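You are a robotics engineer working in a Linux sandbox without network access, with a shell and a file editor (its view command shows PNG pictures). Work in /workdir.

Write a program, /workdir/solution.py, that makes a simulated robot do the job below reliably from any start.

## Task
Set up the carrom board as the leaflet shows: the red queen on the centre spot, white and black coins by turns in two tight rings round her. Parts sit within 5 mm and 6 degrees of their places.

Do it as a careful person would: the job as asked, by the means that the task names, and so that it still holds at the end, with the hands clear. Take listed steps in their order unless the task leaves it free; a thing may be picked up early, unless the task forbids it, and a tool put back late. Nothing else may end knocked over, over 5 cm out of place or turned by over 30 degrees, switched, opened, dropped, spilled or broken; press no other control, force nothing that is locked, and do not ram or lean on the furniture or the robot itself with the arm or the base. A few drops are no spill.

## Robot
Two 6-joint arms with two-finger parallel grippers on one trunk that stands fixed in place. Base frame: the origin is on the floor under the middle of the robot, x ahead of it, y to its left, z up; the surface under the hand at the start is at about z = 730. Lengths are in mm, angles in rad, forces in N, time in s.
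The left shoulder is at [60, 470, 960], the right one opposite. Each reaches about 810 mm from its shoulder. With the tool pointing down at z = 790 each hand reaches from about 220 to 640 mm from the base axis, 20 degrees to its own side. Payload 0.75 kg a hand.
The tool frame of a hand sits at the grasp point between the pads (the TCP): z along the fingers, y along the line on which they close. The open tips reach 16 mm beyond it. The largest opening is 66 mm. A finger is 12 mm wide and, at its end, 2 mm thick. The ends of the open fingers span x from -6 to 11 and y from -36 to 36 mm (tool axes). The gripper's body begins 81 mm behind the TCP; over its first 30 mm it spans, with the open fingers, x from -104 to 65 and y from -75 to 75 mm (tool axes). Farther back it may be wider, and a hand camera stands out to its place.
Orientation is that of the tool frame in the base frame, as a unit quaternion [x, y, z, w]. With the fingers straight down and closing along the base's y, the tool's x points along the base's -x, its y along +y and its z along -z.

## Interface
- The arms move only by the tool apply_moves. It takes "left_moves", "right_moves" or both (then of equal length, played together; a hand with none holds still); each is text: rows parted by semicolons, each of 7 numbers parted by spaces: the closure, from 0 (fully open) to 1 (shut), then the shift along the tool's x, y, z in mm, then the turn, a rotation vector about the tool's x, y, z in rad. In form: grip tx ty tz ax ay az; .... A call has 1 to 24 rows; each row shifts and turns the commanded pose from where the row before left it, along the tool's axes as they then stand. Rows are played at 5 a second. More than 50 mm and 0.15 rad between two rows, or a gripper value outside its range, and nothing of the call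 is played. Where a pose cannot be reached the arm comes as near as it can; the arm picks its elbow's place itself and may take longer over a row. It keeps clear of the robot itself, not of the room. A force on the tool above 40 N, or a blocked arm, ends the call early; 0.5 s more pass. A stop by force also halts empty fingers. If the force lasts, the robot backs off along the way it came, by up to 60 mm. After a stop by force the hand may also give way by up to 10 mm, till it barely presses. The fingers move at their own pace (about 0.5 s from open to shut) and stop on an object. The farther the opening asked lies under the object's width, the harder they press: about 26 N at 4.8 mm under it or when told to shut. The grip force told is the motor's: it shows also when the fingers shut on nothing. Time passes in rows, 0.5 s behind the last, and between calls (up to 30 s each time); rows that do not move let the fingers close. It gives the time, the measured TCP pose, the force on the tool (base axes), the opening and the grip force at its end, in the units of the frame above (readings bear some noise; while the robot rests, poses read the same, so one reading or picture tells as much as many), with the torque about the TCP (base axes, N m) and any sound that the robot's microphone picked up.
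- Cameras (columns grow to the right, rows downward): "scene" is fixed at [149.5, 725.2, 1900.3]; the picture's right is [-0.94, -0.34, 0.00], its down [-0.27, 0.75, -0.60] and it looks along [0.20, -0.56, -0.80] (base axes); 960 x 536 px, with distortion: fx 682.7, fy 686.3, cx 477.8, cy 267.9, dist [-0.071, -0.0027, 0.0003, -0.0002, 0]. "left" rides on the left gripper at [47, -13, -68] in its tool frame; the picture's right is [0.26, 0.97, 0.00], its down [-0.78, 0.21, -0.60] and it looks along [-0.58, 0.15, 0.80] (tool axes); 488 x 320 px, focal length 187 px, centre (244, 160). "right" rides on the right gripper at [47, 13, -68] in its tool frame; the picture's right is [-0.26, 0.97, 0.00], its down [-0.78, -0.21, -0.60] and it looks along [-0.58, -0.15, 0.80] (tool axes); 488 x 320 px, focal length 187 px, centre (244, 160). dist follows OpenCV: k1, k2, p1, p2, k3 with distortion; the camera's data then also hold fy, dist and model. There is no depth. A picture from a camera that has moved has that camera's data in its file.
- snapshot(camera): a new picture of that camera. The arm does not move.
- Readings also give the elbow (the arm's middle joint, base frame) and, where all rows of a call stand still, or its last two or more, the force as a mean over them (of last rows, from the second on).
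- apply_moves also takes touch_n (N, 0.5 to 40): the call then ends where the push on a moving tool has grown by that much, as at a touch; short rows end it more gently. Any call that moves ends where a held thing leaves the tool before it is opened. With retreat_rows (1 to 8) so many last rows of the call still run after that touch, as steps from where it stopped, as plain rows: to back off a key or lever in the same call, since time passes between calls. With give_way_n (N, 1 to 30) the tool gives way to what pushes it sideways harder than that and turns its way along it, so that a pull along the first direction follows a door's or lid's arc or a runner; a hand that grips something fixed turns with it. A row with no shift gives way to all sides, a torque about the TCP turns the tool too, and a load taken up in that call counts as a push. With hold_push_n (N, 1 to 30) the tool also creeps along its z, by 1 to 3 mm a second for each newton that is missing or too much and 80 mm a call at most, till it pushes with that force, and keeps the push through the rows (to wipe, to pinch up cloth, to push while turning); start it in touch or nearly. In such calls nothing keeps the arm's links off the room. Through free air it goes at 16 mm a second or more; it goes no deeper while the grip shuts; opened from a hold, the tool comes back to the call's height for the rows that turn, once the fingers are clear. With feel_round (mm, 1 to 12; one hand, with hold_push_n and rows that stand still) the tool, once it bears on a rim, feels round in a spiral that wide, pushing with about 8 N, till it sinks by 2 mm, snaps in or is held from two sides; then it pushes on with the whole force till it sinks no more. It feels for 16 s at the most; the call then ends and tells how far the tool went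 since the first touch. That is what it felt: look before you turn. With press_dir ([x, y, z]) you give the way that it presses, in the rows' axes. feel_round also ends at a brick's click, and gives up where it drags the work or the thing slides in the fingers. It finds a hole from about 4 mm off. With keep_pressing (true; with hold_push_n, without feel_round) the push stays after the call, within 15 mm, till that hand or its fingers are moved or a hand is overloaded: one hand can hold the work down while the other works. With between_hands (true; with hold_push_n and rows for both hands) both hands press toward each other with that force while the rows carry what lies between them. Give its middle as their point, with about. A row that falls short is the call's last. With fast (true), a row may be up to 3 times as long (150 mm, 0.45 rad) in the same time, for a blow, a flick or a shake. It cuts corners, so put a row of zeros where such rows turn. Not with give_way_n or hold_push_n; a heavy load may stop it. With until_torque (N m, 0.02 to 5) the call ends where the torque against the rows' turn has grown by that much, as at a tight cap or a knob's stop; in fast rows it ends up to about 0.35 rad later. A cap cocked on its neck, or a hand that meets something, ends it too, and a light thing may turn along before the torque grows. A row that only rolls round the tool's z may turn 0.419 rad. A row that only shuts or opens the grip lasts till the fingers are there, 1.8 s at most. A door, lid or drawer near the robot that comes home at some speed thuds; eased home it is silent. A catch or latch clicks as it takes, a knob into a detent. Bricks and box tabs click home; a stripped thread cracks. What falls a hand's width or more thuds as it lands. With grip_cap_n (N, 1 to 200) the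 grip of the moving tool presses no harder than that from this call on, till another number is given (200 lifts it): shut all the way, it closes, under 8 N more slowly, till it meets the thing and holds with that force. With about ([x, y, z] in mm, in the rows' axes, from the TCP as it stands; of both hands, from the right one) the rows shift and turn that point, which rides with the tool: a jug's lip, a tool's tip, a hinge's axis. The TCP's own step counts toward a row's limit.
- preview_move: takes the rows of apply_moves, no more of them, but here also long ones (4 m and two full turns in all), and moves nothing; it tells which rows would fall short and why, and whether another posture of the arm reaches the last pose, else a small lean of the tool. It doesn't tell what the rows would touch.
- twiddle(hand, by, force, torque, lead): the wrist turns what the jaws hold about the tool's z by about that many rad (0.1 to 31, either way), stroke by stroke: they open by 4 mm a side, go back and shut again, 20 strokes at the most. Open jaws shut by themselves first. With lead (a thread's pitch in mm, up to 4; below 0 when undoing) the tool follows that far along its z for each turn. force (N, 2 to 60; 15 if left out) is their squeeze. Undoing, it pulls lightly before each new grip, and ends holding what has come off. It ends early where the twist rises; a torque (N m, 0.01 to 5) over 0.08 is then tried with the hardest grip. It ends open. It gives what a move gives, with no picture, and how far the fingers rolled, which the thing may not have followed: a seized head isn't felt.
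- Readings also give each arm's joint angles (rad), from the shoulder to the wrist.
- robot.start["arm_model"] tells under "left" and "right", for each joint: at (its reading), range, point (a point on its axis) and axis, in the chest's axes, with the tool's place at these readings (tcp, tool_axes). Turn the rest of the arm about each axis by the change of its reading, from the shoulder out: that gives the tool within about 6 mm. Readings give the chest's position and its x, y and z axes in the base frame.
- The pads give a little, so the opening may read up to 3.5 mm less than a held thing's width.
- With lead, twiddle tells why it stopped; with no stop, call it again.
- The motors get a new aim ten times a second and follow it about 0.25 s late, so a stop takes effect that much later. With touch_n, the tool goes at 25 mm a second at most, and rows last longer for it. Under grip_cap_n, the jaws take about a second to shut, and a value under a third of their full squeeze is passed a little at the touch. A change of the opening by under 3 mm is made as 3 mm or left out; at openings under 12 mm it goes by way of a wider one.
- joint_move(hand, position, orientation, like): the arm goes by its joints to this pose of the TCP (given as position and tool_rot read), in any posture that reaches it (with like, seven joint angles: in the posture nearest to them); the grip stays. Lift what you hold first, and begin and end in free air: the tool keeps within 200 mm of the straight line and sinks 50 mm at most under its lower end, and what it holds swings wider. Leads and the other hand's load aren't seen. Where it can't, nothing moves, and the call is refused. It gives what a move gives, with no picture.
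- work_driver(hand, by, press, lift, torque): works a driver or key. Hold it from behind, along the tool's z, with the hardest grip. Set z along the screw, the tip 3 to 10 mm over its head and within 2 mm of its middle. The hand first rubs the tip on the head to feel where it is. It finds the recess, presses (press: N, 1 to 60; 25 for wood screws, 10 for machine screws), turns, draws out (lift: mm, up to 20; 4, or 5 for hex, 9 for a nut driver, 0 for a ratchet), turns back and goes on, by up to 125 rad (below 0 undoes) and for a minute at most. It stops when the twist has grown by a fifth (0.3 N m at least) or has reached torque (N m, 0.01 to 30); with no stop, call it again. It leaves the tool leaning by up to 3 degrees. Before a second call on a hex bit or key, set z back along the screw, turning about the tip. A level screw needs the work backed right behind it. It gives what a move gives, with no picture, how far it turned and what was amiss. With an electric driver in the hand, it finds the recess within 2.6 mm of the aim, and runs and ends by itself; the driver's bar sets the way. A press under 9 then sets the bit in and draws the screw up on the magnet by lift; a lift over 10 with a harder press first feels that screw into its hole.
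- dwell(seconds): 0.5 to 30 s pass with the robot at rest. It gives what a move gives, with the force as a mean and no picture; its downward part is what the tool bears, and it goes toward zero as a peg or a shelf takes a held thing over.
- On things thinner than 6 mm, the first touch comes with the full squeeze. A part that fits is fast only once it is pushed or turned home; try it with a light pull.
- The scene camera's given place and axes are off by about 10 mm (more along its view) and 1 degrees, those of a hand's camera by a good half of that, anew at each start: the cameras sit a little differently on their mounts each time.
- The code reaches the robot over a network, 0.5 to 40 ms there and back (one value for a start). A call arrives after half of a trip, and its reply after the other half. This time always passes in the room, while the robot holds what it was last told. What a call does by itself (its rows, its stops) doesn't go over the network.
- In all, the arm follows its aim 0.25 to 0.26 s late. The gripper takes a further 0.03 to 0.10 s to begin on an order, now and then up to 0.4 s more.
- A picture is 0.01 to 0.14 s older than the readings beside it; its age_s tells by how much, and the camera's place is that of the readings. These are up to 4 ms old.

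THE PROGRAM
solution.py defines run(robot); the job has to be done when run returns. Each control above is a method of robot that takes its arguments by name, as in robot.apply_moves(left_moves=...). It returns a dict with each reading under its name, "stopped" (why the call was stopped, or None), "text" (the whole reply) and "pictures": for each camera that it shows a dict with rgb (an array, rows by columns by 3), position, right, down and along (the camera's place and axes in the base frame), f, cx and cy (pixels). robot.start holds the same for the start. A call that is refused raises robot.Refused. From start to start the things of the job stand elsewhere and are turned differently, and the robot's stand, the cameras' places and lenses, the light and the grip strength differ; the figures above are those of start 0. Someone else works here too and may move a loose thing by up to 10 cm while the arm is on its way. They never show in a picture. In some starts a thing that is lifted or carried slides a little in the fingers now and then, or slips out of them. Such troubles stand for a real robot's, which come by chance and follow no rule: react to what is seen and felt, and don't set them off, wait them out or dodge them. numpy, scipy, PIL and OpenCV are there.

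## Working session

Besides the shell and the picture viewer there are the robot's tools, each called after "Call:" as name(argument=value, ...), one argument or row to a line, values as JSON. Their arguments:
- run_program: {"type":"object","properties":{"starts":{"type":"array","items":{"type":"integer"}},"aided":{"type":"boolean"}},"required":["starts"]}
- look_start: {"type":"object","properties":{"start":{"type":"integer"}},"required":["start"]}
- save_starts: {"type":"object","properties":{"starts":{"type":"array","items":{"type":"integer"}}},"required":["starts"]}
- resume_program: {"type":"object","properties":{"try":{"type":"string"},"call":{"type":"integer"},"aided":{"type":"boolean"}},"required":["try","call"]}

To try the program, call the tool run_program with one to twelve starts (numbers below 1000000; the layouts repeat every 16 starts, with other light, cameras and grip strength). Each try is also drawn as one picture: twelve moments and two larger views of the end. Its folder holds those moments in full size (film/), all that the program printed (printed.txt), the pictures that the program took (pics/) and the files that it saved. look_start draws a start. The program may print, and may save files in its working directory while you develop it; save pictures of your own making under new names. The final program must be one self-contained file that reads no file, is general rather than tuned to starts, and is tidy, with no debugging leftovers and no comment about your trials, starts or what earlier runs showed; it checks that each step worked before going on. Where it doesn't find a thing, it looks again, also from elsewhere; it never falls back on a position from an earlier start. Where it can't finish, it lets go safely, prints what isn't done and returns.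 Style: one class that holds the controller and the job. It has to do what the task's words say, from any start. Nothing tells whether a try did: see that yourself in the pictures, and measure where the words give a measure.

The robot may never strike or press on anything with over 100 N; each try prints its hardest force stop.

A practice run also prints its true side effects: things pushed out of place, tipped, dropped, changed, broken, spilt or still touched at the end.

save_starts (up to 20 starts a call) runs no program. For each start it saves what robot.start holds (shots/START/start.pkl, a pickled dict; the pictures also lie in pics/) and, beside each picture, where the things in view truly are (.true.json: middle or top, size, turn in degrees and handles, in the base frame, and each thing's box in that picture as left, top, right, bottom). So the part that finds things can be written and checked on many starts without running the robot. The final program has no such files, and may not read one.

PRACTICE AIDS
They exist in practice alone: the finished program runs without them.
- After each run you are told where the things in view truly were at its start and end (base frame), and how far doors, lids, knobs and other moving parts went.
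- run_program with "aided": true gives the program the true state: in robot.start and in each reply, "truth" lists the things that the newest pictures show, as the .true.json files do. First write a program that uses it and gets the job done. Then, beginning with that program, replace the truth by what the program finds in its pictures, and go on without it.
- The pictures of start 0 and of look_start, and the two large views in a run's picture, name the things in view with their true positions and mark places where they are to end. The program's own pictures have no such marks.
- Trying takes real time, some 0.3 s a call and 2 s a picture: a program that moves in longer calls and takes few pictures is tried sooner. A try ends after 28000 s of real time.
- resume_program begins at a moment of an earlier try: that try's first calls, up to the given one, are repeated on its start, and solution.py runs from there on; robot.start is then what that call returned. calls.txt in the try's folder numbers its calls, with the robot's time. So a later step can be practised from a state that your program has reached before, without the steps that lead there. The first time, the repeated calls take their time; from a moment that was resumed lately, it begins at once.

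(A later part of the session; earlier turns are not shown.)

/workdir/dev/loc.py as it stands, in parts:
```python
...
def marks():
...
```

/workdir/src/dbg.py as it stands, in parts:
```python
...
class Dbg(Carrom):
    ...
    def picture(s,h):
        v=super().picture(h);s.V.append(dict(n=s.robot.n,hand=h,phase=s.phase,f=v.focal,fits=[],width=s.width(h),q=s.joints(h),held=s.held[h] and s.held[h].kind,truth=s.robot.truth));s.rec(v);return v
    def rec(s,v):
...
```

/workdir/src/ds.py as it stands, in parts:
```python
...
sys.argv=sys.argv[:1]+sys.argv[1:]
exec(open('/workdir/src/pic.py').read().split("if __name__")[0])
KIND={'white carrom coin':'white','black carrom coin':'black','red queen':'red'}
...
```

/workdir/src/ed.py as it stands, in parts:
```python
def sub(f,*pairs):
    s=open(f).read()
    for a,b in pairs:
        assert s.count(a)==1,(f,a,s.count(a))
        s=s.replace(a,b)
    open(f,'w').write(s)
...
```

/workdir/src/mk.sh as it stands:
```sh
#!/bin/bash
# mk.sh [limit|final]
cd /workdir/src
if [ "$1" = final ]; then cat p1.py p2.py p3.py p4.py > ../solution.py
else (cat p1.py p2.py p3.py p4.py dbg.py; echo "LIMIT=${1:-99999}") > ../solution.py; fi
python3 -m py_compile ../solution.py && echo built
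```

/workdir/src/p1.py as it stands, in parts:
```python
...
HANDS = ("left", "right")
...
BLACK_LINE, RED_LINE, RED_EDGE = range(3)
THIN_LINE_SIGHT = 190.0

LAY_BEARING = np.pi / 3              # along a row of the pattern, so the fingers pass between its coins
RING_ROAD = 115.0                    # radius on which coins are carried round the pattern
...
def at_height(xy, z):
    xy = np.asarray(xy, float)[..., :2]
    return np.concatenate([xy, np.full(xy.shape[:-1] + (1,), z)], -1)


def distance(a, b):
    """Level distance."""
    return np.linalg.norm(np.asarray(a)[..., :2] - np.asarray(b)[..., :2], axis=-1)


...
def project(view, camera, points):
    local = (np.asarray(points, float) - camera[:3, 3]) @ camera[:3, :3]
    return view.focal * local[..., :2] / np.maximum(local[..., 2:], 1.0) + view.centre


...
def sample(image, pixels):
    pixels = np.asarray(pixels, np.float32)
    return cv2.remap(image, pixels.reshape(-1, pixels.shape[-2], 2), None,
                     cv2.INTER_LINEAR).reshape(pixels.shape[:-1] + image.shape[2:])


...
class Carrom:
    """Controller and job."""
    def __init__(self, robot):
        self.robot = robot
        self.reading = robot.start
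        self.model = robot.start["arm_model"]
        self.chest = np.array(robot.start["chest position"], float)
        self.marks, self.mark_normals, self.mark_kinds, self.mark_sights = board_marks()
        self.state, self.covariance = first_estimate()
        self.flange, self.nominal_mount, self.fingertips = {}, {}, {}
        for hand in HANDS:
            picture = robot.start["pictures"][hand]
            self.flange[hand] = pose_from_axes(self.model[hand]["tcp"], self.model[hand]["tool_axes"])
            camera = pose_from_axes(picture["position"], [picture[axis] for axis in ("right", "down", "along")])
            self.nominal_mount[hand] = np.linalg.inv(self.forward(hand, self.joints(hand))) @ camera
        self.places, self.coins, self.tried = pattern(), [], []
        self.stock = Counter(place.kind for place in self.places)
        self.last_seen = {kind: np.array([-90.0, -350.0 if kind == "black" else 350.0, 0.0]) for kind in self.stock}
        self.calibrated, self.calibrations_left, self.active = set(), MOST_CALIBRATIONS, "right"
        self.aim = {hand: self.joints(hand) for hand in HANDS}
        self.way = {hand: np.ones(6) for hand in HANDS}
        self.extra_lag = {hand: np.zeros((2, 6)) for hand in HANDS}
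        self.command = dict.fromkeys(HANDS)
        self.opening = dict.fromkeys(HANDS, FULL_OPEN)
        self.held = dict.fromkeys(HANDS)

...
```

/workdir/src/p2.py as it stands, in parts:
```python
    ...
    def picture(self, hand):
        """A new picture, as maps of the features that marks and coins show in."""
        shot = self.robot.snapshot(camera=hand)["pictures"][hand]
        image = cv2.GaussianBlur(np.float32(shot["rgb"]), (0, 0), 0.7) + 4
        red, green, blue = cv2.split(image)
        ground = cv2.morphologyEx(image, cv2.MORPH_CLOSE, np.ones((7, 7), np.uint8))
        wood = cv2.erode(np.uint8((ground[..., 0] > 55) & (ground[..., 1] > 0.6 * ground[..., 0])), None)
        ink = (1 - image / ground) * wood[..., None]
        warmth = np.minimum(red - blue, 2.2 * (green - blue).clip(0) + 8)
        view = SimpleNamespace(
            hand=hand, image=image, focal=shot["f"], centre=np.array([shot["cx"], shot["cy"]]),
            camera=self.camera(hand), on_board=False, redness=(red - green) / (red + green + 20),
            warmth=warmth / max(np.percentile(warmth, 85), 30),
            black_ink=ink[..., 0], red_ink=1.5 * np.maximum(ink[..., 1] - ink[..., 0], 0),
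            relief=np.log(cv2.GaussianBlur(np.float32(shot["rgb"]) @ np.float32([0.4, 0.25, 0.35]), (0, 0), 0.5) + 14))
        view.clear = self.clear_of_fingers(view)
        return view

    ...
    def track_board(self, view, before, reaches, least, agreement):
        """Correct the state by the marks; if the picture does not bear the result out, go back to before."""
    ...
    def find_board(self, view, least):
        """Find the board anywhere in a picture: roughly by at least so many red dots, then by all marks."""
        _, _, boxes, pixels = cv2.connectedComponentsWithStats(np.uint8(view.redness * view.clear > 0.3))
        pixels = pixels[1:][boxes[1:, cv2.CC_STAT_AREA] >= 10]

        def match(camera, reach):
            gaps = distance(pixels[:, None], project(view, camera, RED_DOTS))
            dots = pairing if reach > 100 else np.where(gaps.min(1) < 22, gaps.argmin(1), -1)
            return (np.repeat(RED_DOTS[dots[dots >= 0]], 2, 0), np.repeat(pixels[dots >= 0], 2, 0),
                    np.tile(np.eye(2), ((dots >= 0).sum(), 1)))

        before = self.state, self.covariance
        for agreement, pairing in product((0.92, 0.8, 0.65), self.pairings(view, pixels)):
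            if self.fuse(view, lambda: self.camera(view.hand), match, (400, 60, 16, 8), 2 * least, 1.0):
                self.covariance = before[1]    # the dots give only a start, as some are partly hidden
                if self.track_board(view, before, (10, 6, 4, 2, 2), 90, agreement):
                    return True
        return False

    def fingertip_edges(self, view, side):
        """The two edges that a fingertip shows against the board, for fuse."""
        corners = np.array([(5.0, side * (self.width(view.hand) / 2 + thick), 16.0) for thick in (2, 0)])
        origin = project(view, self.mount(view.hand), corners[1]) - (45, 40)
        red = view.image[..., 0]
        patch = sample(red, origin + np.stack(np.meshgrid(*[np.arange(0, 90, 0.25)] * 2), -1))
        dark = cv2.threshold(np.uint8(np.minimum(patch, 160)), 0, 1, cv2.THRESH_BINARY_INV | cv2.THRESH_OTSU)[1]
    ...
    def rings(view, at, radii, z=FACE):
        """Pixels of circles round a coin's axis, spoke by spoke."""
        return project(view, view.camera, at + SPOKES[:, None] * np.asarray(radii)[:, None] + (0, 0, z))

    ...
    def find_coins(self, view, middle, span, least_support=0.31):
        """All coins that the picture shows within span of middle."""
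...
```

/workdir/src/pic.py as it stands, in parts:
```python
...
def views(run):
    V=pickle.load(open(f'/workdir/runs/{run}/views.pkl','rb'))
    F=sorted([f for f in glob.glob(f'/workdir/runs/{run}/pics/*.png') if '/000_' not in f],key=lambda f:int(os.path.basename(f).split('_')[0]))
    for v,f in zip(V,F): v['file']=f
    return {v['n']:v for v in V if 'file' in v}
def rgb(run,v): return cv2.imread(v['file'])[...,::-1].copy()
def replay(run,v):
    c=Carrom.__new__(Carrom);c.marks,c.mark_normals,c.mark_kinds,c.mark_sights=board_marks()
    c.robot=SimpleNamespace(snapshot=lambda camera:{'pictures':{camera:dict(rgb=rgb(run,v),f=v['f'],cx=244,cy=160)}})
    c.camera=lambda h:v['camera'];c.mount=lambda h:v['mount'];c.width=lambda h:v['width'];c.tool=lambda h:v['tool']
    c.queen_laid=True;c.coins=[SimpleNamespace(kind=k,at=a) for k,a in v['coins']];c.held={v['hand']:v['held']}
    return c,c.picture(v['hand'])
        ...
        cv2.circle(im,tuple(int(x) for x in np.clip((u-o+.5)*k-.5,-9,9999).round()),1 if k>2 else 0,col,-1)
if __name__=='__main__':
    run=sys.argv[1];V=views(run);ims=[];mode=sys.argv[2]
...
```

View /workdir/tmp/a.png

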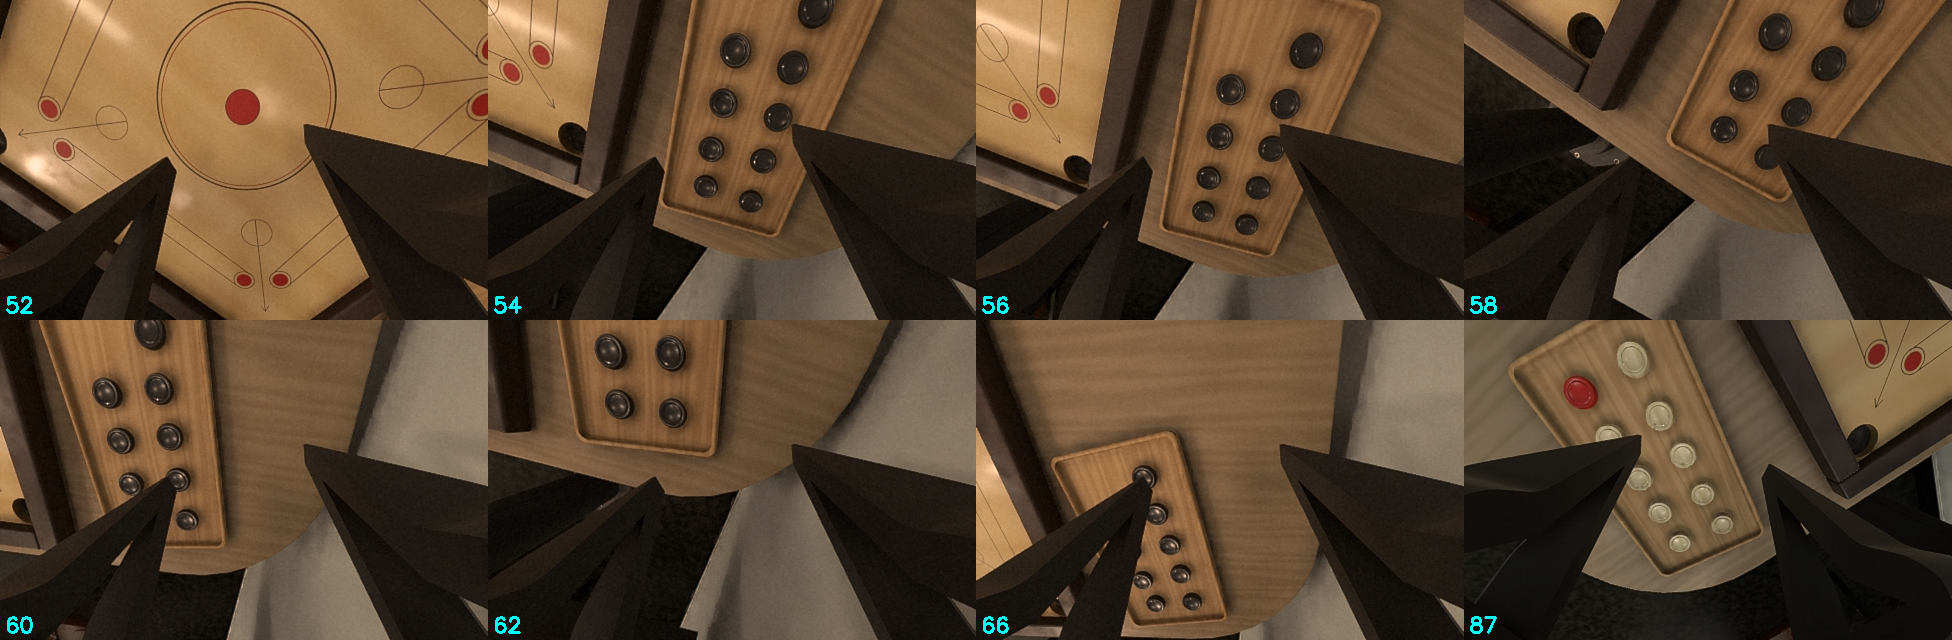

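```bash
cd /workdir; ls shots | tr '\n' ' '; ls shots/0 shots/0/pics; ls dev src; cat > src/t34.py <<'EOF'
exec(open('/workdir/src/pic.py').read().split("if __name__")[0])
seen=set()
for run in sorted(os.listdir('/workdir/runs'),reverse=True):
    st=run.split('_')[1]
    if st in seen or int(run[:3])<16 or not os.path.exists(f'/workdir/runs/{run}/views.pkl'): continue
    seen.add(st);V=views(run);out=[]
    for hand in HANDS:
        B=[];K={'black':[],'white':[],'red':[]}
        for n,v in V.items():
            if v['hand']!=hand or n>260: continue
            if n<52 and v['on']:
                c,view=replay(run,v)
                g=at_height(np.stack(np.meshgrid(*[np.arange(-200,200,6.)]*2),-1),0);px=project(view,view.camera,g)
                B.append(np.median(sample(view.image,px)[sample(view.clear,px)>.5],0))
            elif v['fits'] and n%3==0:
                c,view=replay(run,v)
                for kind,g,at,s in v['fits']:
                    if at is None or s<.5: continue
                    px=c.rings(view,at,(5,7.5,10,12));I=sample(view.image,px)[sample(view.clear,px)>.5]
                    if at[1]<-260: kind='black'
                    if len(I)>30: K[kind].append(np.median(I,0))
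        f=lambda A:'%3.0f %.2f %.2f'%tuple(np.median([(a[0],a[1]/a[0],a[2]/a[0]) for a in A],0)) if A else '      -      '
        out.append(' | '.join(f(A) for A in (B,K['white'])+((K['black'],) if hand=='right' else ())))
    print('%-12s'%run,' || '.join(out),flush=True)
EOF
cd src; python3 t34.py
```

```text
0 1 10 11 12 13 14 15 2 3 4 5 6 7 8 9 shots/0:
pics
start.pkl

shots/0/pics:
000_left.json
000_left.png
000_left.true.json
000_right.json
000_right.png
000_right.true.json
000_scene.json
000_scene.png
000_scene.true.json
dev:
base.py
common.py
e2.py
e3.py
e4.py
loc.py
sheet.py
t1.py
t10.py
t11.py
t2.py
t3.py
t4.py
t5.py
t6.py
t7.py
t8.py
t9.py

src:
dbg.py
ds.py
e.py
e1.py
e2.py
e3.py
e4.py
e5.py
e6.py
ed.py
lg.sh
mk.sh
old
p1.py
p2.py
p3.py
p4.py
pic.py
st.py
t1.py
t10.py
t11.py
t12.py
t13.py
t14.py
t15.py
t16.py
t17.py
t18.py
t19.py
t2.py
t20.py
t21.py
t22.py
t23.py
t24.py
t25.py
t26.py
t27.py
t28.py
t29.py
t3.py
t30.py
t31.py
t32.py
t33.py
t4.py
t5.py
t6.py
t7.py
t8.py
t9.py
tr.py
x1.py
x_drag.py
x_drag2.py
x_drop.py
x_drop2.py
x_move.py
024_start57  156 0.83 0.57 | 158 0.90 0.70 || 184 0.75 0.47 | 141 0.79 0.55 |  74 0.83 0.68
024_start56  166 0.87 0.63 | 167 0.93 0.77 || 162 0.87 0.61 | 143 0.93 0.75 |  35 1.00 0.97
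024_start54  165 0.86 0.59 | 145 0.92 0.73 || 162 0.88 0.61 | 149 0.93 0.73 |  35 1.01 0.95
024_start46  162 0.79 0.54 | 174 0.85 0.67 || 156 0.86 0.61 | 142 0.91 0.74 |  43 0.97 0.97
024_start45  182 0.88 0.63 | 190 0.95 0.77 || 196 0.84 0.58 | 167 0.89 0.70 |  50 0.95 0.90
024_start44  199 0.87 0.60 | 206 0.93 0.74 || 197 0.83 0.55 | 197 0.89 0.67 |  58 0.94 0.85
024_start43  188 0.90 0.66 | 214 0.96 0.80 || 203 0.88 0.63 | 167 0.94 0.75 |  54 1.01 0.97
024_start42  223 0.89 0.64 | 202 0.95 0.77 || 171 0.88 0.64 | 161 0.94 0.77 |  45 1.02 0.99
023_start41  190 0.86 0.64 | 204 0.92 0.79 || 197 0.89 0.68 | 207 0.95 0.81 |  51 1.02 1.03
023_start38  165 0.88 0.65 | 171 0.95 0.82 || 163 0.86 0.64 | 143 0.92 0.78 |  45 0.97 0.99
023_start19  195 0.85 0.63 | 175 0.91 0.77 || 181 0.87 0.65 | 173 0.92 0.78 |  47 0.98 1.01
022_start40  171 0.88 0.63 | 150 0.93 0.77 || 144 0.91 0.66 | 136 0.97 0.82 |  38 1.05 1.07
022_start34  156 0.81 0.55 | 167 0.88 0.68 || 159 0.83 0.56 | 138 0.89 0.68 |  43 0.95 0.89
022_start25  167 0.89 0.64 | 149 0.96 0.78 || 191 0.87 0.64 | 189 0.93 0.78 |  53 0.98 0.98
021_start9   178 0.90 0.66 | 145 0.98 0.82 || 190 0.85 0.62 | 186 0.91 0.75 |  49 0.97 0.97
021_start24  175 0.86 0.60 | 159 0.92 0.74 || 193 0.86 0.60 | 207 0.92 0.75 |  47 0.97 0.92
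021_start22  182 0.86 0.63 | 172 0.91 0.76 || 160 0.83 0.59 | 155 0.89 0.72 |  40 0.95 0.93
021_start2   184 0.89 0.67 | 194 0.95 0.81 || 185 0.88 0.65 | 170 0.93 0.79 |  53 1.00 1.02
021_start15  176 0.89 0.69 | 178 0.96 0.85 || 171 0.89 0.69 | 161 0.95 0.83 |  41 1.02 1.08
021_start14  175 0.89 0.66 | 172 0.96 0.81 || 203 0.85 0.60 | 193 0.91 0.72 |  55 0.97 0.92
020_start7   174 0.83 0.59 | 172 0.89 0.73 || 171 0.86 0.63 | 162 0.91 0.74 |  38 0.97 0.96
020_start5   167 0.88 0.62 | 152 0.93 0.76 || 166 0.89 0.65 |       -       |  35 1.02 1.04
020_start13  179 0.87 0.61 | 174 0.93 0.76 || 159 0.86 0.62 |       -       |  31 0.98 0.98
020_start12  167 0.95 0.71 | 163 1.02 0.86 || 147 0.86 0.59 |       -       |  30 0.99 0.93
020_start11  157 0.87 0.66 | 161 0.93 0.81 || 171 0.88 0.66 |       -       |  39 1.00 1.03
020_start10  161 0.86 0.59 | 169 0.92 0.74 || 164 0.82 0.56 |       -       |  37 0.92 0.86
019_start4   139 0.86 0.60 | 150 0.93 0.75 || 147 0.85 0.59 |       -       |  24 0.98 0.94
018_start8   171 0.86 0.62 | 157 0.93 0.76 || 164 0.84 0.59 | 149 0.90 0.73 |  44 0.96 0.93
018_start6   173 0.86 0.60 | 177 0.92 0.74 || 192 0.83 0.59 | 189 0.88 0.71 |  52 0.93 0.90
018_start3   153 0.89 0.67 | 168 0.96 0.84 || 145 0.86 0.69 | 112 0.93 0.84 |  34 0.99 1.10
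018_start1   153 0.86 0.58 | 156 0.92 0.72 || 160 0.82 0.54 | 158 0.88 0.65 |  41 0.94 0.85
018_start0   181 0.86 0.60 | 176 0.92 0.73 || 163 0.85 0.58 | 161 0.91 0.71 |  43 0.97 0.91
017_start16  155 0.90 0.67 | 155 0.97 0.85 || 128 0.91 0.68 | 131 0.98 0.84 |       -      
```

```bash
cd /workdir/src; cat ed.py; python3 - <<'EOF'
from ed import *
sub('p1.py',
 ("THIN_LINE_SIGHT = 190.0\n","THIN_LINE_SIGHT = 190.0\nBOARD_COLOUR = np.array([175.0, 150.0, 108.0])    # in a balanced picture\n"),
 ("        self.flange, self.nominal_mount, self.fingertips = {}, {}, {}\n","        self.flange, self.nominal_mount, self.fingertips = {}, {}, {}\n        self.gains = {hand: np.ones(3) for hand in HANDS}\n"))
sub('p2.py',
 ("""        image = cv2.GaussianBlur(np.float32(shot["rgb"]), (0, 0), 0.7) + 4
""","""        rgb = np.float32(shot["rgb"] * self.gains[hand])
        image = cv2.GaussianBlur(rgb, (0, 0), 0.7) + 4
"""),
 ("""cv2.GaussianBlur(np.float32(shot["rgb"]) @ np.float32([0.4, 0.25, 0.35]), (0, 0), 0.5)""","""cv2.GaussianBlur(rgb @ np.float32([0.4, 0.25, 0.35]), (0, 0), 0.5)"""),
 ("""                if self.track_board(view, before, (10, 6, 4, 2, 2), 90, agreement):
                    return True
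        return False
""","""                if self.track_board(view, before, (10, 6, 4, 2, 2), 90, agreement):
                    self.balance(view)
                    return True
        return False

    def balance(self, view):
        \"\"\"Even out the light and the camera's colour cast by the bare board beside the marks.\"\"\"
        pixels = project(view, view.camera, self.marks + 8 * self.mark_normals)
        self.gains[view.hand] *= BOARD_COLOUR / np.median(sample(view.image, pixels)[sample(view.clear, pixels) > 0.5], 0)
"""))
sub('pic.py',("def replay(run,v):\n    c=Carrom.__new__(Carrom);","def replay(run,v,gains=None):\n    c=Carrom.__new__(Carrom);c.gains={v['hand']:np.array(v.get('gains',np.ones(3)) if gains is None else gains,float)};"))
sub('dbg.py',("truth=s.robot.truth));","truth=s.robot.truth,gains=s.gains[h].copy()));"))
EOF
cat > t35.py <<'EOF'
exec(open('/workdir/src/pic.py').read().split("if __name__")[0])
from multiprocessing import Pool
cv2.setNumThreads(1)
def job(run):
    V=views(run);G={};H={'left':[],'right':[]}
    for n,v in V.items():
        if n<52 and v['on']:
            c,view=replay(run,v,np.ones(3));c.balance(view);H[v['hand']].append(c.gains[v['hand']])
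    G={'right':H['right'][min(1,len(H['right'])-1)],'left':H['left'][0]}
    T=Counter();odd=[]
    for n,v in V.items():
        if 'note' not in v or (v['phase']=='inspect' and n%4): continue
        R=[]
        for g in (np.ones(3),G[v['hand']]):
            c,view=replay(run,v,g);R.append(c.find_coins(view,*v['note']))
        T['old']+=len(R[0]);T['new']+=len(R[1])
        for a,b,name in ((0,1,'lost'),(1,0,'won')):
            for k in R[a]:
                m=[o for o in R[b] if distance(o.at,k.at)<5]
                if not m: T[name]+=1
                elif m[0].kind!=k.kind and a==0: T['kind']+=1
        T['wrong_old']+=sum(k.kind!='black' and k.at[1]<-260 or k.kind=='black' and k.at[1]>260 for k in R[0])
        T['wrong_new']+=sum(k.kind!='black' and k.at[1]<-260 or k.kind=='black' and k.at[1]>260 for k in R[1])
    return run,G['left'],G['right'],np.std(H['right'],0),dict(+T)
runs=[r for r in sorted(os.listdir('/workdir/runs')) if r[:3] in sys.argv[1:]]
for r in Pool(2).imap(job,runs): print(*r,flush=True)
EOF
python3 t35.py 024 022 021
```

```text
def sub(f,*pairs):
    s=open(f).read()
    for a,b in pairs:
        assert s.count(a)==1,(f,a,s.count(a))
        s=s.replace(a,b)
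    open(f,'w').write(s)
def cut(f,a,b,new):
    s=open(f).read();assert s.count(a)==1,(a,s.count(a));i=s.index(a);j=s.index(b,i+1) if b else len(s)
    open(f,'w').write(s[:i]+new+s[j:])
021_start14 [0.98 0.94 0.89] [0.85 0.85 0.87] [0.05 0.05 0.06] {'old': 214, 'new': 213, 'lost': 2, 'won': 1}
021_start15 [0.96 0.91 0.84] [1.02 0.97 0.9 ] [0.04 0.04 0.05] {'old': 291, 'new': 293, 'won': 7, 'lost': 5}
021_start2 [0.9  0.86 0.82] [0.92 0.89 0.85] [0.05 0.05 0.06] {'old': 289, 'new': 294, 'won': 5}
021_start22 [0.97 0.96 0.93] [1.22 1.25 1.27] [0.09 0.09 0.1 ] {'old': 224, 'new': 225, 'won': 1}
021_start24 [0.95 0.94 0.95] [0.91 0.91 0.94] [0.04 0.04 0.05] {'old': 397, 'new': 393, 'lost': 5, 'won': 1}
021_start9 [0.89 0.84 0.82] [0.9  0.9  0.88] [0.03 0.03 0.03] {'old': 170, 'new': 170}
022_start25 [0.93 0.88 0.87] [0.93 0.92 0.91] [0.03 0.03 0.04] {'old': 170, 'new': 170, 'lost': 2, 'won': 2}
022_start34 [1.15 1.21 1.29] [1.1  1.13 1.19] [0.06 0.07 0.08] {'old': 119, 'new': 113, 'lost': 7, 'won': 1}
022_start38 [1.03 1.   0.96] [1.1  1.09 1.05] [0.08 0.09 0.09] {'old': 162, 'new': 161, 'lost': 1}
022_start40 [0.95 0.93 0.93] [1.19 1.12 1.1 ] [0.04 0.04 0.04] {'old': 151, 'new': 150, 'lost': 1}
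022_start41 [0.81 0.8  0.76] [0.87 0.83 0.78] [0.02 0.02 0.02] {'old': 38, 'new': 38}
024_start42 [0.77 0.74 0.73] [1.01 0.97 0.97] [0.05 0.05 0.06] {'old': 80, 'new': 80}
024_start43 [0.93 0.89 0.87] [0.87 0.84 0.85] [0.06 0.06 0.06] {'old': 41, 'new': 41}
024_start44 [0.78 0.77 0.78] [0.93 0.95 1.05] [0.07 0.07 0.09] {'old': 116, 'new': 115, 'lost': 1}
024_start45 [0.86 0.83 0.84] [0.84 0.86 0.89] [0.09 0.1  0.11] {'old': 118, 'new': 117, 'lost': 1}
024_start46 [0.97 1.04 1.08] [1.14 1.13 1.13] [0.08 0.08 0.1 ] {'old': 147, 'new': 147}
024_start54 [1.05 1.04 1.07] [1.07 1.05 1.1 ] [0.03 0.03 0.04] {'old': 107, 'new': 107}
024_start56 [1.01 1.   0.98] [1.21 1.18 1.19] [0.06 0.06 0.06] {'old': 107, 'new': 107}
024_start57 [1.05 1.07 1.12] [0.98 1.12 1.28] [0.02 0.03 0.04] {'old': 83, 'new': 145, 'wrong_old': np.int64(16), 'won': 64, 'kind': 14, 'lost': 2}
```

```bash
cd /workdir/src; python3 - <<'EOF'
from ed import *
sub('p2.py',("""        self.gains[view.hand] *= BOARD_COLOUR / np.median(sample(view.image, pixels)[sample(view.clear, pixels) > 0.5], 0)
""","""        colours = sample(view.image, pixels)[sample(view.clear, pixels) > 0.5]
        self.gains[view.hand] *= BOARD_COLOUR / np.median(colours, 0)
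"""))
EOF
./mk.sh; cat ../shots/0/pics/000_right.true.json | head -c 900; echo; cat ../shots/0/pics/000_right.json
```

```text
built
{"time_s": 0.0, "things": [{"name": "carrom board", "centre": [539.0, -110.0, 744.0], "size": [500.0, 500.0, 28.0], "yaw": -90.0, "tilt": 0, "foot_top_z": [730.0, 758.0], "box": [238, 0, 488, 213]}, {"name": "red queen", "centre": [526.0, 281.0, 740.0], "size": [30.0, 30.0, 8.0], "yaw": -3.0, "tilt": 0, "foot_top_z": [736.0, 744.0]}, {"name": "white carrom coin", "centre": [322.0, 228.0, 740.0], "size": [30.0, 30.0, 8.0], "yaw": -3.0, "tilt": 0, "foot_top_z": [736.0, 744.0]}, {"name": "white carrom coin", "centre": [372.0, 230.0, 740.0], "size": [30.0, 30.0, 8.0], "yaw": -3.0, "tilt": 0, "foot_top_z": [736.0, 744.0]}, {"name": "white carrom coin", "centre": [425.0, 226.0, 740.0], "size": [30.0, 30.0, 8.0], "yaw": -3.0, "tilt": 0, "foot_top_z": [736.0, 744.0]}, {"name": "white carrom coin", "centre": [472.0, 226.0, 740.0], "size": [30.0, 30.0, 8.0], "yaw": -3.0, "tilt": 0, "foot_top_z": [
{"position": [315.1, -333.1, 1126.9], "right": [0.255, 0.9669, -0.0024], "down": [0.7816, -0.2047, 0.5892], "along": [0.5692, -0.1521, -0.808], "f": 187.3, "cx": 244.0, "cy": 160.0, "age_s": 0.022}
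```

Call:
save_starts(
  starts=[100,101,102,103,104,105,106,107,108,109,110,111,112,113,114,115,116,117,118,119],
)

```text
shots/100: start.pkl, pics/000_scene.true.json, pics/000_right.true.json, pics/000_left.true.json
shots/101: start.pkl, pics/000_scene.true.json, pics/000_right.true.json, pics/000_left.true.json
shots/102: start.pkl, pics/000_scene.true.json, pics/000_right.true.json, pics/000_left.true.json
shots/103: start.pkl, pics/000_scene.true.json, pics/000_right.true.json, pics/000_left.true.json
shots/104: start.pkl, pics/000_scene.true.json, pics/000_right.true.json, pics/000_left.true.json
shots/105: start.pkl, pics/000_scene.true.json, pics/000_right.true.json, pics/000_left.true.json
shots/106: start.pkl, pics/000_scene.true.json, pics/000_right.true.json, pics/000_left.true.json
shots/107: start.pkl, pics/000_scene.true.json, pics/000_right.true.json, pics/000_left.true.json
shots/108: start.pkl, pics/000_scene.true.json, pics/000_right.true.json, pics/000_left.true.json
shots/109: start.pkl, pics/000_scene.true.json, pics/000_right.true.json, pics/000_left.true.json
shots/110: start.pkl, pics/000_scene.true.json, pics/000_right.true.json, pics/000_left.true.json
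shots/111: start.pkl, pics/000_scene.true.json, pics/000_right.true.json, pics/000_left.true.json
shots/112: start.pkl, pics/000_scene.true.json, pics/000_right.true.json, pics/000_left.true.json
shots/113: start.pkl, pics/000_scene.true.json, pics/000_right.true.json, pics/000_left.true.json
shots/114: start.pkl, pics/000_scene.true.json, pics/000_right.true.json, pics/000_left.true.json
shots/115: start.pkl, pics/000_scene.true.json, pics/000_right.true.json, pics/000_left.true.json
shots/116: start.pkl, pics/000_scene.true.json, pics/000_right.true.json, pics/000_left.true.json
shots/117: start.pkl, pics/000_scene.true.json, pics/000_right.true.json, pics/000_left.true.json
shots/118: start.pkl, pics/000_scene.true.json, pics/000_right.true.json, pics/000_left.true.json
shots/119: start.pkl, pics/000_scene.true.json, pics/000_right.true.json, pics/000_left.true.json
```

Call:
save_starts(
  starts=[120,121,122,123,124,125,126,127,128,129,130,131,132,133,134,135,136,137,138,139],
)

```text
shots/120: start.pkl, pics/000_scene.true.json, pics/000_right.true.json, pics/000_left.true.json
shots/121: start.pkl, pics/000_scene.true.json, pics/000_right.true.json, pics/000_left.true.json
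shots/122: start.pkl, pics/000_scene.true.json, pics/000_right.true.json, pics/000_left.true.json
shots/123: start.pkl, pics/000_scene.true.json, pics/000_right.true.json, pics/000_left.true.json
shots/124: start.pkl, pics/000_scene.true.json, pics/000_right.true.json, pics/000_left.true.json
shots/125: start.pkl, pics/000_scene.true.json, pics/000_right.true.json, pics/000_left.true.json
shots/126: start.pkl, pics/000_scene.true.json, pics/000_right.true.json, pics/000_left.true.json
shots/127: start.pkl, pics/000_scene.true.json, pics/000_right.true.json, pics/000_left.true.json
shots/128: start.pkl, pics/000_scene.true.json, pics/000_right.true.json, pics/000_left.true.json
shots/129: start.pkl, pics/000_scene.true.json, pics/000_right.true.json, pics/000_left.true.json
shots/130: start.pkl, pics/000_scene.true.json, pics/000_right.true.json, pics/000_left.true.json
shots/131: start.pkl, pics/000_scene.true.json, pics/000_right.true.json, pics/000_left.true.json
shots/132: start.pkl, pics/000_scene.true.json, pics/000_right.true.json, pics/000_left.true.json
shots/133: start.pkl, pics/000_scene.true.json, pics/000_right.true.json, pics/000_left.true.json
shots/134: start.pkl, pics/000_scene.true.json, pics/000_right.true.json, pics/000_left.true.json
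shots/135: start.pkl, pics/000_scene.true.json, pics/000_right.true.json, pics/000_left.true.json
shots/136: start.pkl, pics/000_scene.true.json, pics/000_right.true.json, pics/000_left.true.json
shots/137: start.pkl, pics/000_scene.true.json, pics/000_right.true.json, pics/000_left.true.json
shots/138: start.pkl, pics/000_scene.true.json, pics/000_right.true.json, pics/000_left.true.json
shots/139: start.pkl, pics/000_scene.true.json, pics/000_right.true.json, pics/000_left.true.json
```

Call:
save_starts(
  starts=[140,141,142,143,144,145,146,147,148,149,150,151,152,153,154,155,156,157,158,159],
)

```text
shots/140: start.pkl, pics/000_scene.true.json, pics/000_right.true.json, pics/000_left.true.json
shots/141: start.pkl, pics/000_scene.true.json, pics/000_right.true.json, pics/000_left.true.json
shots/142: start.pkl, pics/000_scene.true.json, pics/000_right.true.json, pics/000_left.true.json
shots/143: start.pkl, pics/000_scene.true.json, pics/000_right.true.json, pics/000_left.true.json
shots/144: start.pkl, pics/000_scene.true.json, pics/000_right.true.json, pics/000_left.true.json
shots/145: start.pkl, pics/000_scene.true.json, pics/000_right.true.json, pics/000_left.true.json
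shots/146: start.pkl, pics/000_scene.true.json, pics/000_right.true.json, pics/000_left.true.json
shots/147: start.pkl, pics/000_scene.true.json, pics/000_right.true.json, pics/000_left.true.json
shots/148: start.pkl, pics/000_scene.true.json, pics/000_right.true.json, pics/000_left.true.json
shots/149: start.pkl, pics/000_scene.true.json, pics/000_right.true.json, pics/000_left.true.json
shots/150: start.pkl, pics/000_scene.true.json, pics/000_right.true.json, pics/000_left.true.json
shots/151: start.pkl, pics/000_scene.true.json, pics/000_right.true.json, pics/000_left.true.json
shots/152: start.pkl, pics/000_scene.true.json, pics/000_right.true.json, pics/000_left.true.json
shots/153: start.pkl, pics/000_scene.true.json, pics/000_right.true.json, pics/000_left.true.json
shots/154: start.pkl, pics/000_scene.true.json, pics/000_right.true.json, pics/000_left.true.json
shots/155: start.pkl, pics/000_scene.true.json, pics/000_right.true.json, pics/000_left.true.json
shots/156: start.pkl, pics/000_scene.true.json, pics/000_right.true.json, pics/000_left.true.json
shots/157: start.pkl, pics/000_scene.true.json, pics/000_right.true.json, pics/000_left.true.json
shots/158: start.pkl, pics/000_scene.true.json, pics/000_right.true.json, pics/000_left.true.json
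shots/159: start.pkl, pics/000_scene.true.json, pics/000_right.true.json, pics/000_left.true.json
```

Call:
save_starts(
  starts=[160,161,162,163,164,165,166,167,168,169,170,171,172,173,174,175,176,177,178,179],
)

```text
shots/160: start.pkl, pics/000_scene.true.json, pics/000_right.true.json, pics/000_left.true.json
shots/161: start.pkl, pics/000_scene.true.json, pics/000_right.true.json, pics/000_left.true.json
shots/162: start.pkl, pics/000_scene.true.json, pics/000_right.true.json, pics/000_left.true.json
shots/163: start.pkl, pics/000_scene.true.json, pics/000_right.true.json, pics/000_left.true.json
shots/164: start.pkl, pics/000_scene.true.json, pics/000_right.true.json, pics/000_left.true.json
shots/165: start.pkl, pics/000_scene.true.json, pics/000_right.true.json, pics/000_left.true.json
shots/166: start.pkl, pics/000_scene.true.json, pics/000_right.true.json, pics/000_left.true.json
shots/167: start.pkl, pics/000_scene.true.json, pics/000_right.true.json, pics/000_left.true.json
shots/168: start.pkl, pics/000_scene.true.json, pics/000_right.true.json, pics/000_left.true.json
shots/169: start.pkl, pics/000_scene.true.json, pics/000_right.true.json, pics/000_left.true.json
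shots/170: start.pkl, pics/000_scene.true.json, pics/000_right.true.json, pics/000_left.true.json
shots/171: start.pkl, pics/000_scene.true.json, pics/000_right.true.json, pics/000_left.true.json
shots/172: start.pkl, pics/000_scene.true.json, pics/000_right.true.json, pics/000_left.true.json
shots/173: start.pkl, pics/000_scene.true.json, pics/000_right.true.json, pics/000_left.true.json
shots/174: start.pkl, pics/000_scene.true.json, pics/000_right.true.json, pics/000_left.true.json
shots/175: start.pkl, pics/000_scene.true.json, pics/000_right.true.json, pics/000_left.true.json
shots/176: start.pkl, pics/000_scene.true.json, pics/000_right.true.json, pics/000_left.true.json
shots/177: start.pkl, pics/000_scene.true.json, pics/000_right.true.json, pics/000_left.true.json
shots/178: start.pkl, pics/000_scene.true.json, pics/000_right.true.json, pics/000_left.true.json
shots/179: start.pkl, pics/000_scene.true.json, pics/000_right.true.json, pics/000_left.true.json
```

Call:
save_starts(
  starts=[180,181,182,183,184,185,186,187,188,189,190,191,192,193,194,195,196,197,198,199],
)

```text
shots/180: start.pkl, pics/000_scene.true.json, pics/000_right.true.json, pics/000_left.true.json
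shots/181: start.pkl, pics/000_scene.true.json, pics/000_right.true.json, pics/000_left.true.json
shots/182: start.pkl, pics/000_scene.true.json, pics/000_right.true.json, pics/000_left.true.json
shots/183: start.pkl, pics/000_scene.true.json, pics/000_right.true.json, pics/000_left.true.json
shots/184: start.pkl, pics/000_scene.true.json, pics/000_right.true.json, pics/000_left.true.json
shots/185: start.pkl, pics/000_scene.true.json, pics/000_right.true.json, pics/000_left.true.json
shots/186: start.pkl, pics/000_scene.true.json, pics/000_right.true.json, pics/000_left.true.json
shots/187: start.pkl, pics/000_scene.true.json, pics/000_right.true.json, pics/000_left.true.json
shots/188: start.pkl, pics/000_scene.true.json, pics/000_right.true.json, pics/000_left.true.json
shots/189: start.pkl, pics/000_scene.true.json, pics/000_right.true.json, pics/000_left.true.json
shots/190: start.pkl, pics/000_scene.true.json, pics/000_right.true.json, pics/000_left.true.json
shots/191: start.pkl, pics/000_scene.true.json, pics/000_right.true.json, pics/000_left.true.json
shots/192: start.pkl, pics/000_scene.true.json, pics/000_right.true.json, pics/000_left.true.json
shots/193: start.pkl, pics/000_scene.true.json, pics/000_right.true.json, pics/000_left.true.json
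shots/194: start.pkl, pics/000_scene.true.json, pics/000_right.true.json, pics/000_left.true.json
shots/195: start.pkl, pics/000_scene.true.json, pics/000_right.true.json, pics/000_left.true.json
shots/196: start.pkl, pics/000_scene.true.json, pics/000_right.true.json, pics/000_left.true.json
shots/197: start.pkl, pics/000_scene.true.json, pics/000_right.true.json, pics/000_left.true.json
shots/198: start.pkl, pics/000_scene.true.json, pics/000_right.true.json, pics/000_left.true.json
shots/199: start.pkl, pics/000_scene.true.json, pics/000_right.true.json, pics/000_left.true.json
```

```bash
cd /workdir/src; cat > t36.py <<'EOF'
exec(open('/workdir/src/pic.py').read().split("if __name__")[0])
import json
R=[]
dirs=[(d.split('/')[-1],d+'/pics') for d in glob.glob('/workdir/shots/*') if int(d.split('/')[-1])>=100]
dirs+=[('r'+d.split('start')[-1],d+'/pics') for d in glob.glob('/workdir/runs/02[0-4]*')]
for name,d in dirs:
    for hand in HANDS:
        im=cv2.imread(f'{d}/000_{hand}.png')[...,::-1].astype(np.float32)
        b=cv2.GaussianBlur(im,(0,0),1.5);r,g,bl=cv2.split(b)
        m=(r>0.6*np.percentile(r,97))&(r>1.25*bl)&(r<1.5*g);m[150:]=0
        m&=r>np.percentile(r[m],60)
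        col=np.median(b[m],0)
        y=im@np.float32([.33,.33,.33]);hp=y-cv2.GaussianBlur(y,(0,0),1.0)
        grain=1.48*np.median(np.abs(hp[m]))
        def grad(s):
            z=cv2.GaussianBlur(y,(0,0),s) if s else y
            return np.hypot(*np.gradient(z))
        g0,g1=grad(0),grad(1.5);e=(g1>np.percentile(g1,98.5))&(g0>=cv2.dilate(g0,np.ones((1,3))))
        R.append((name,hand[0],col[0],col[1]/col[0],col[2]/col[0],100*grain/col[0],np.median(g0[e]/g1[e]),(im[...,0][:150]>253).mean()*100))
for k,t in enumerate(['R','G/R','B/R','grain%','sharp','sat%']):
    S=sorted(R,key=lambda x:x[2+k]);f=lambda L:' '.join('%s%s:%.2f'%(x[0],x[1],x[2+k]) for x in L)
    T=[x for x in S if x[0][0]=='r']
    print(t,'| low',f(S[:5]),'| high',f(S[-5:]),'| ran',f([T[0],T[-1]]))
EOF
python3 t36.py
```

```text
R | low 197r:118.82 r40r:130.93 157r:140.24 190r:140.57 190l:140.93 | high 140r:221.31 r25l:222.60 100l:227.46 197l:233.80 137l:252.37 | ran r40r:130.93 r25l:222.60
G/R | low 163r:0.71 r57r:0.75 r46l:0.79 125l:0.80 169r:0.80 | high 102r:0.93 104r:0.93 r12l:0.96 104l:0.97 136r:0.99 | ran r57r:0.75 r12l:0.96
B/R | low 163r:0.44 r57r:0.47 125l:0.53 r34l:0.54 169r:0.54 | high 110r:0.71 102r:0.72 104r:0.75 136r:0.77 104l:0.78 | ran r57r:0.47 r12l:0.71
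grain% | low 137l:0.29 162r:0.31 176r:0.34 163l:0.35 123l:0.35 | high r38l:1.26 r38l:1.26 197r:1.41 157r:1.41 153r:1.62 | ran r2r:0.37 r38l:1.26
sharp | low 101r:1.64 103r:1.65 195l:1.66 196l:1.66 142r:1.66 | high 104r:3.07 147r:3.07 113r:3.11 194r:3.18 164r:3.20 | ran r34r:1.72 r54l:3.06
sat% | low 194r:0.00 158l:0.00 158r:0.00 138r:0.00 174r:0.00 | high 181l:0.76 140l:0.89 r24r:1.13 197l:2.14 137l:7.57 | ran r42r:0.00 r24r:1.13
```

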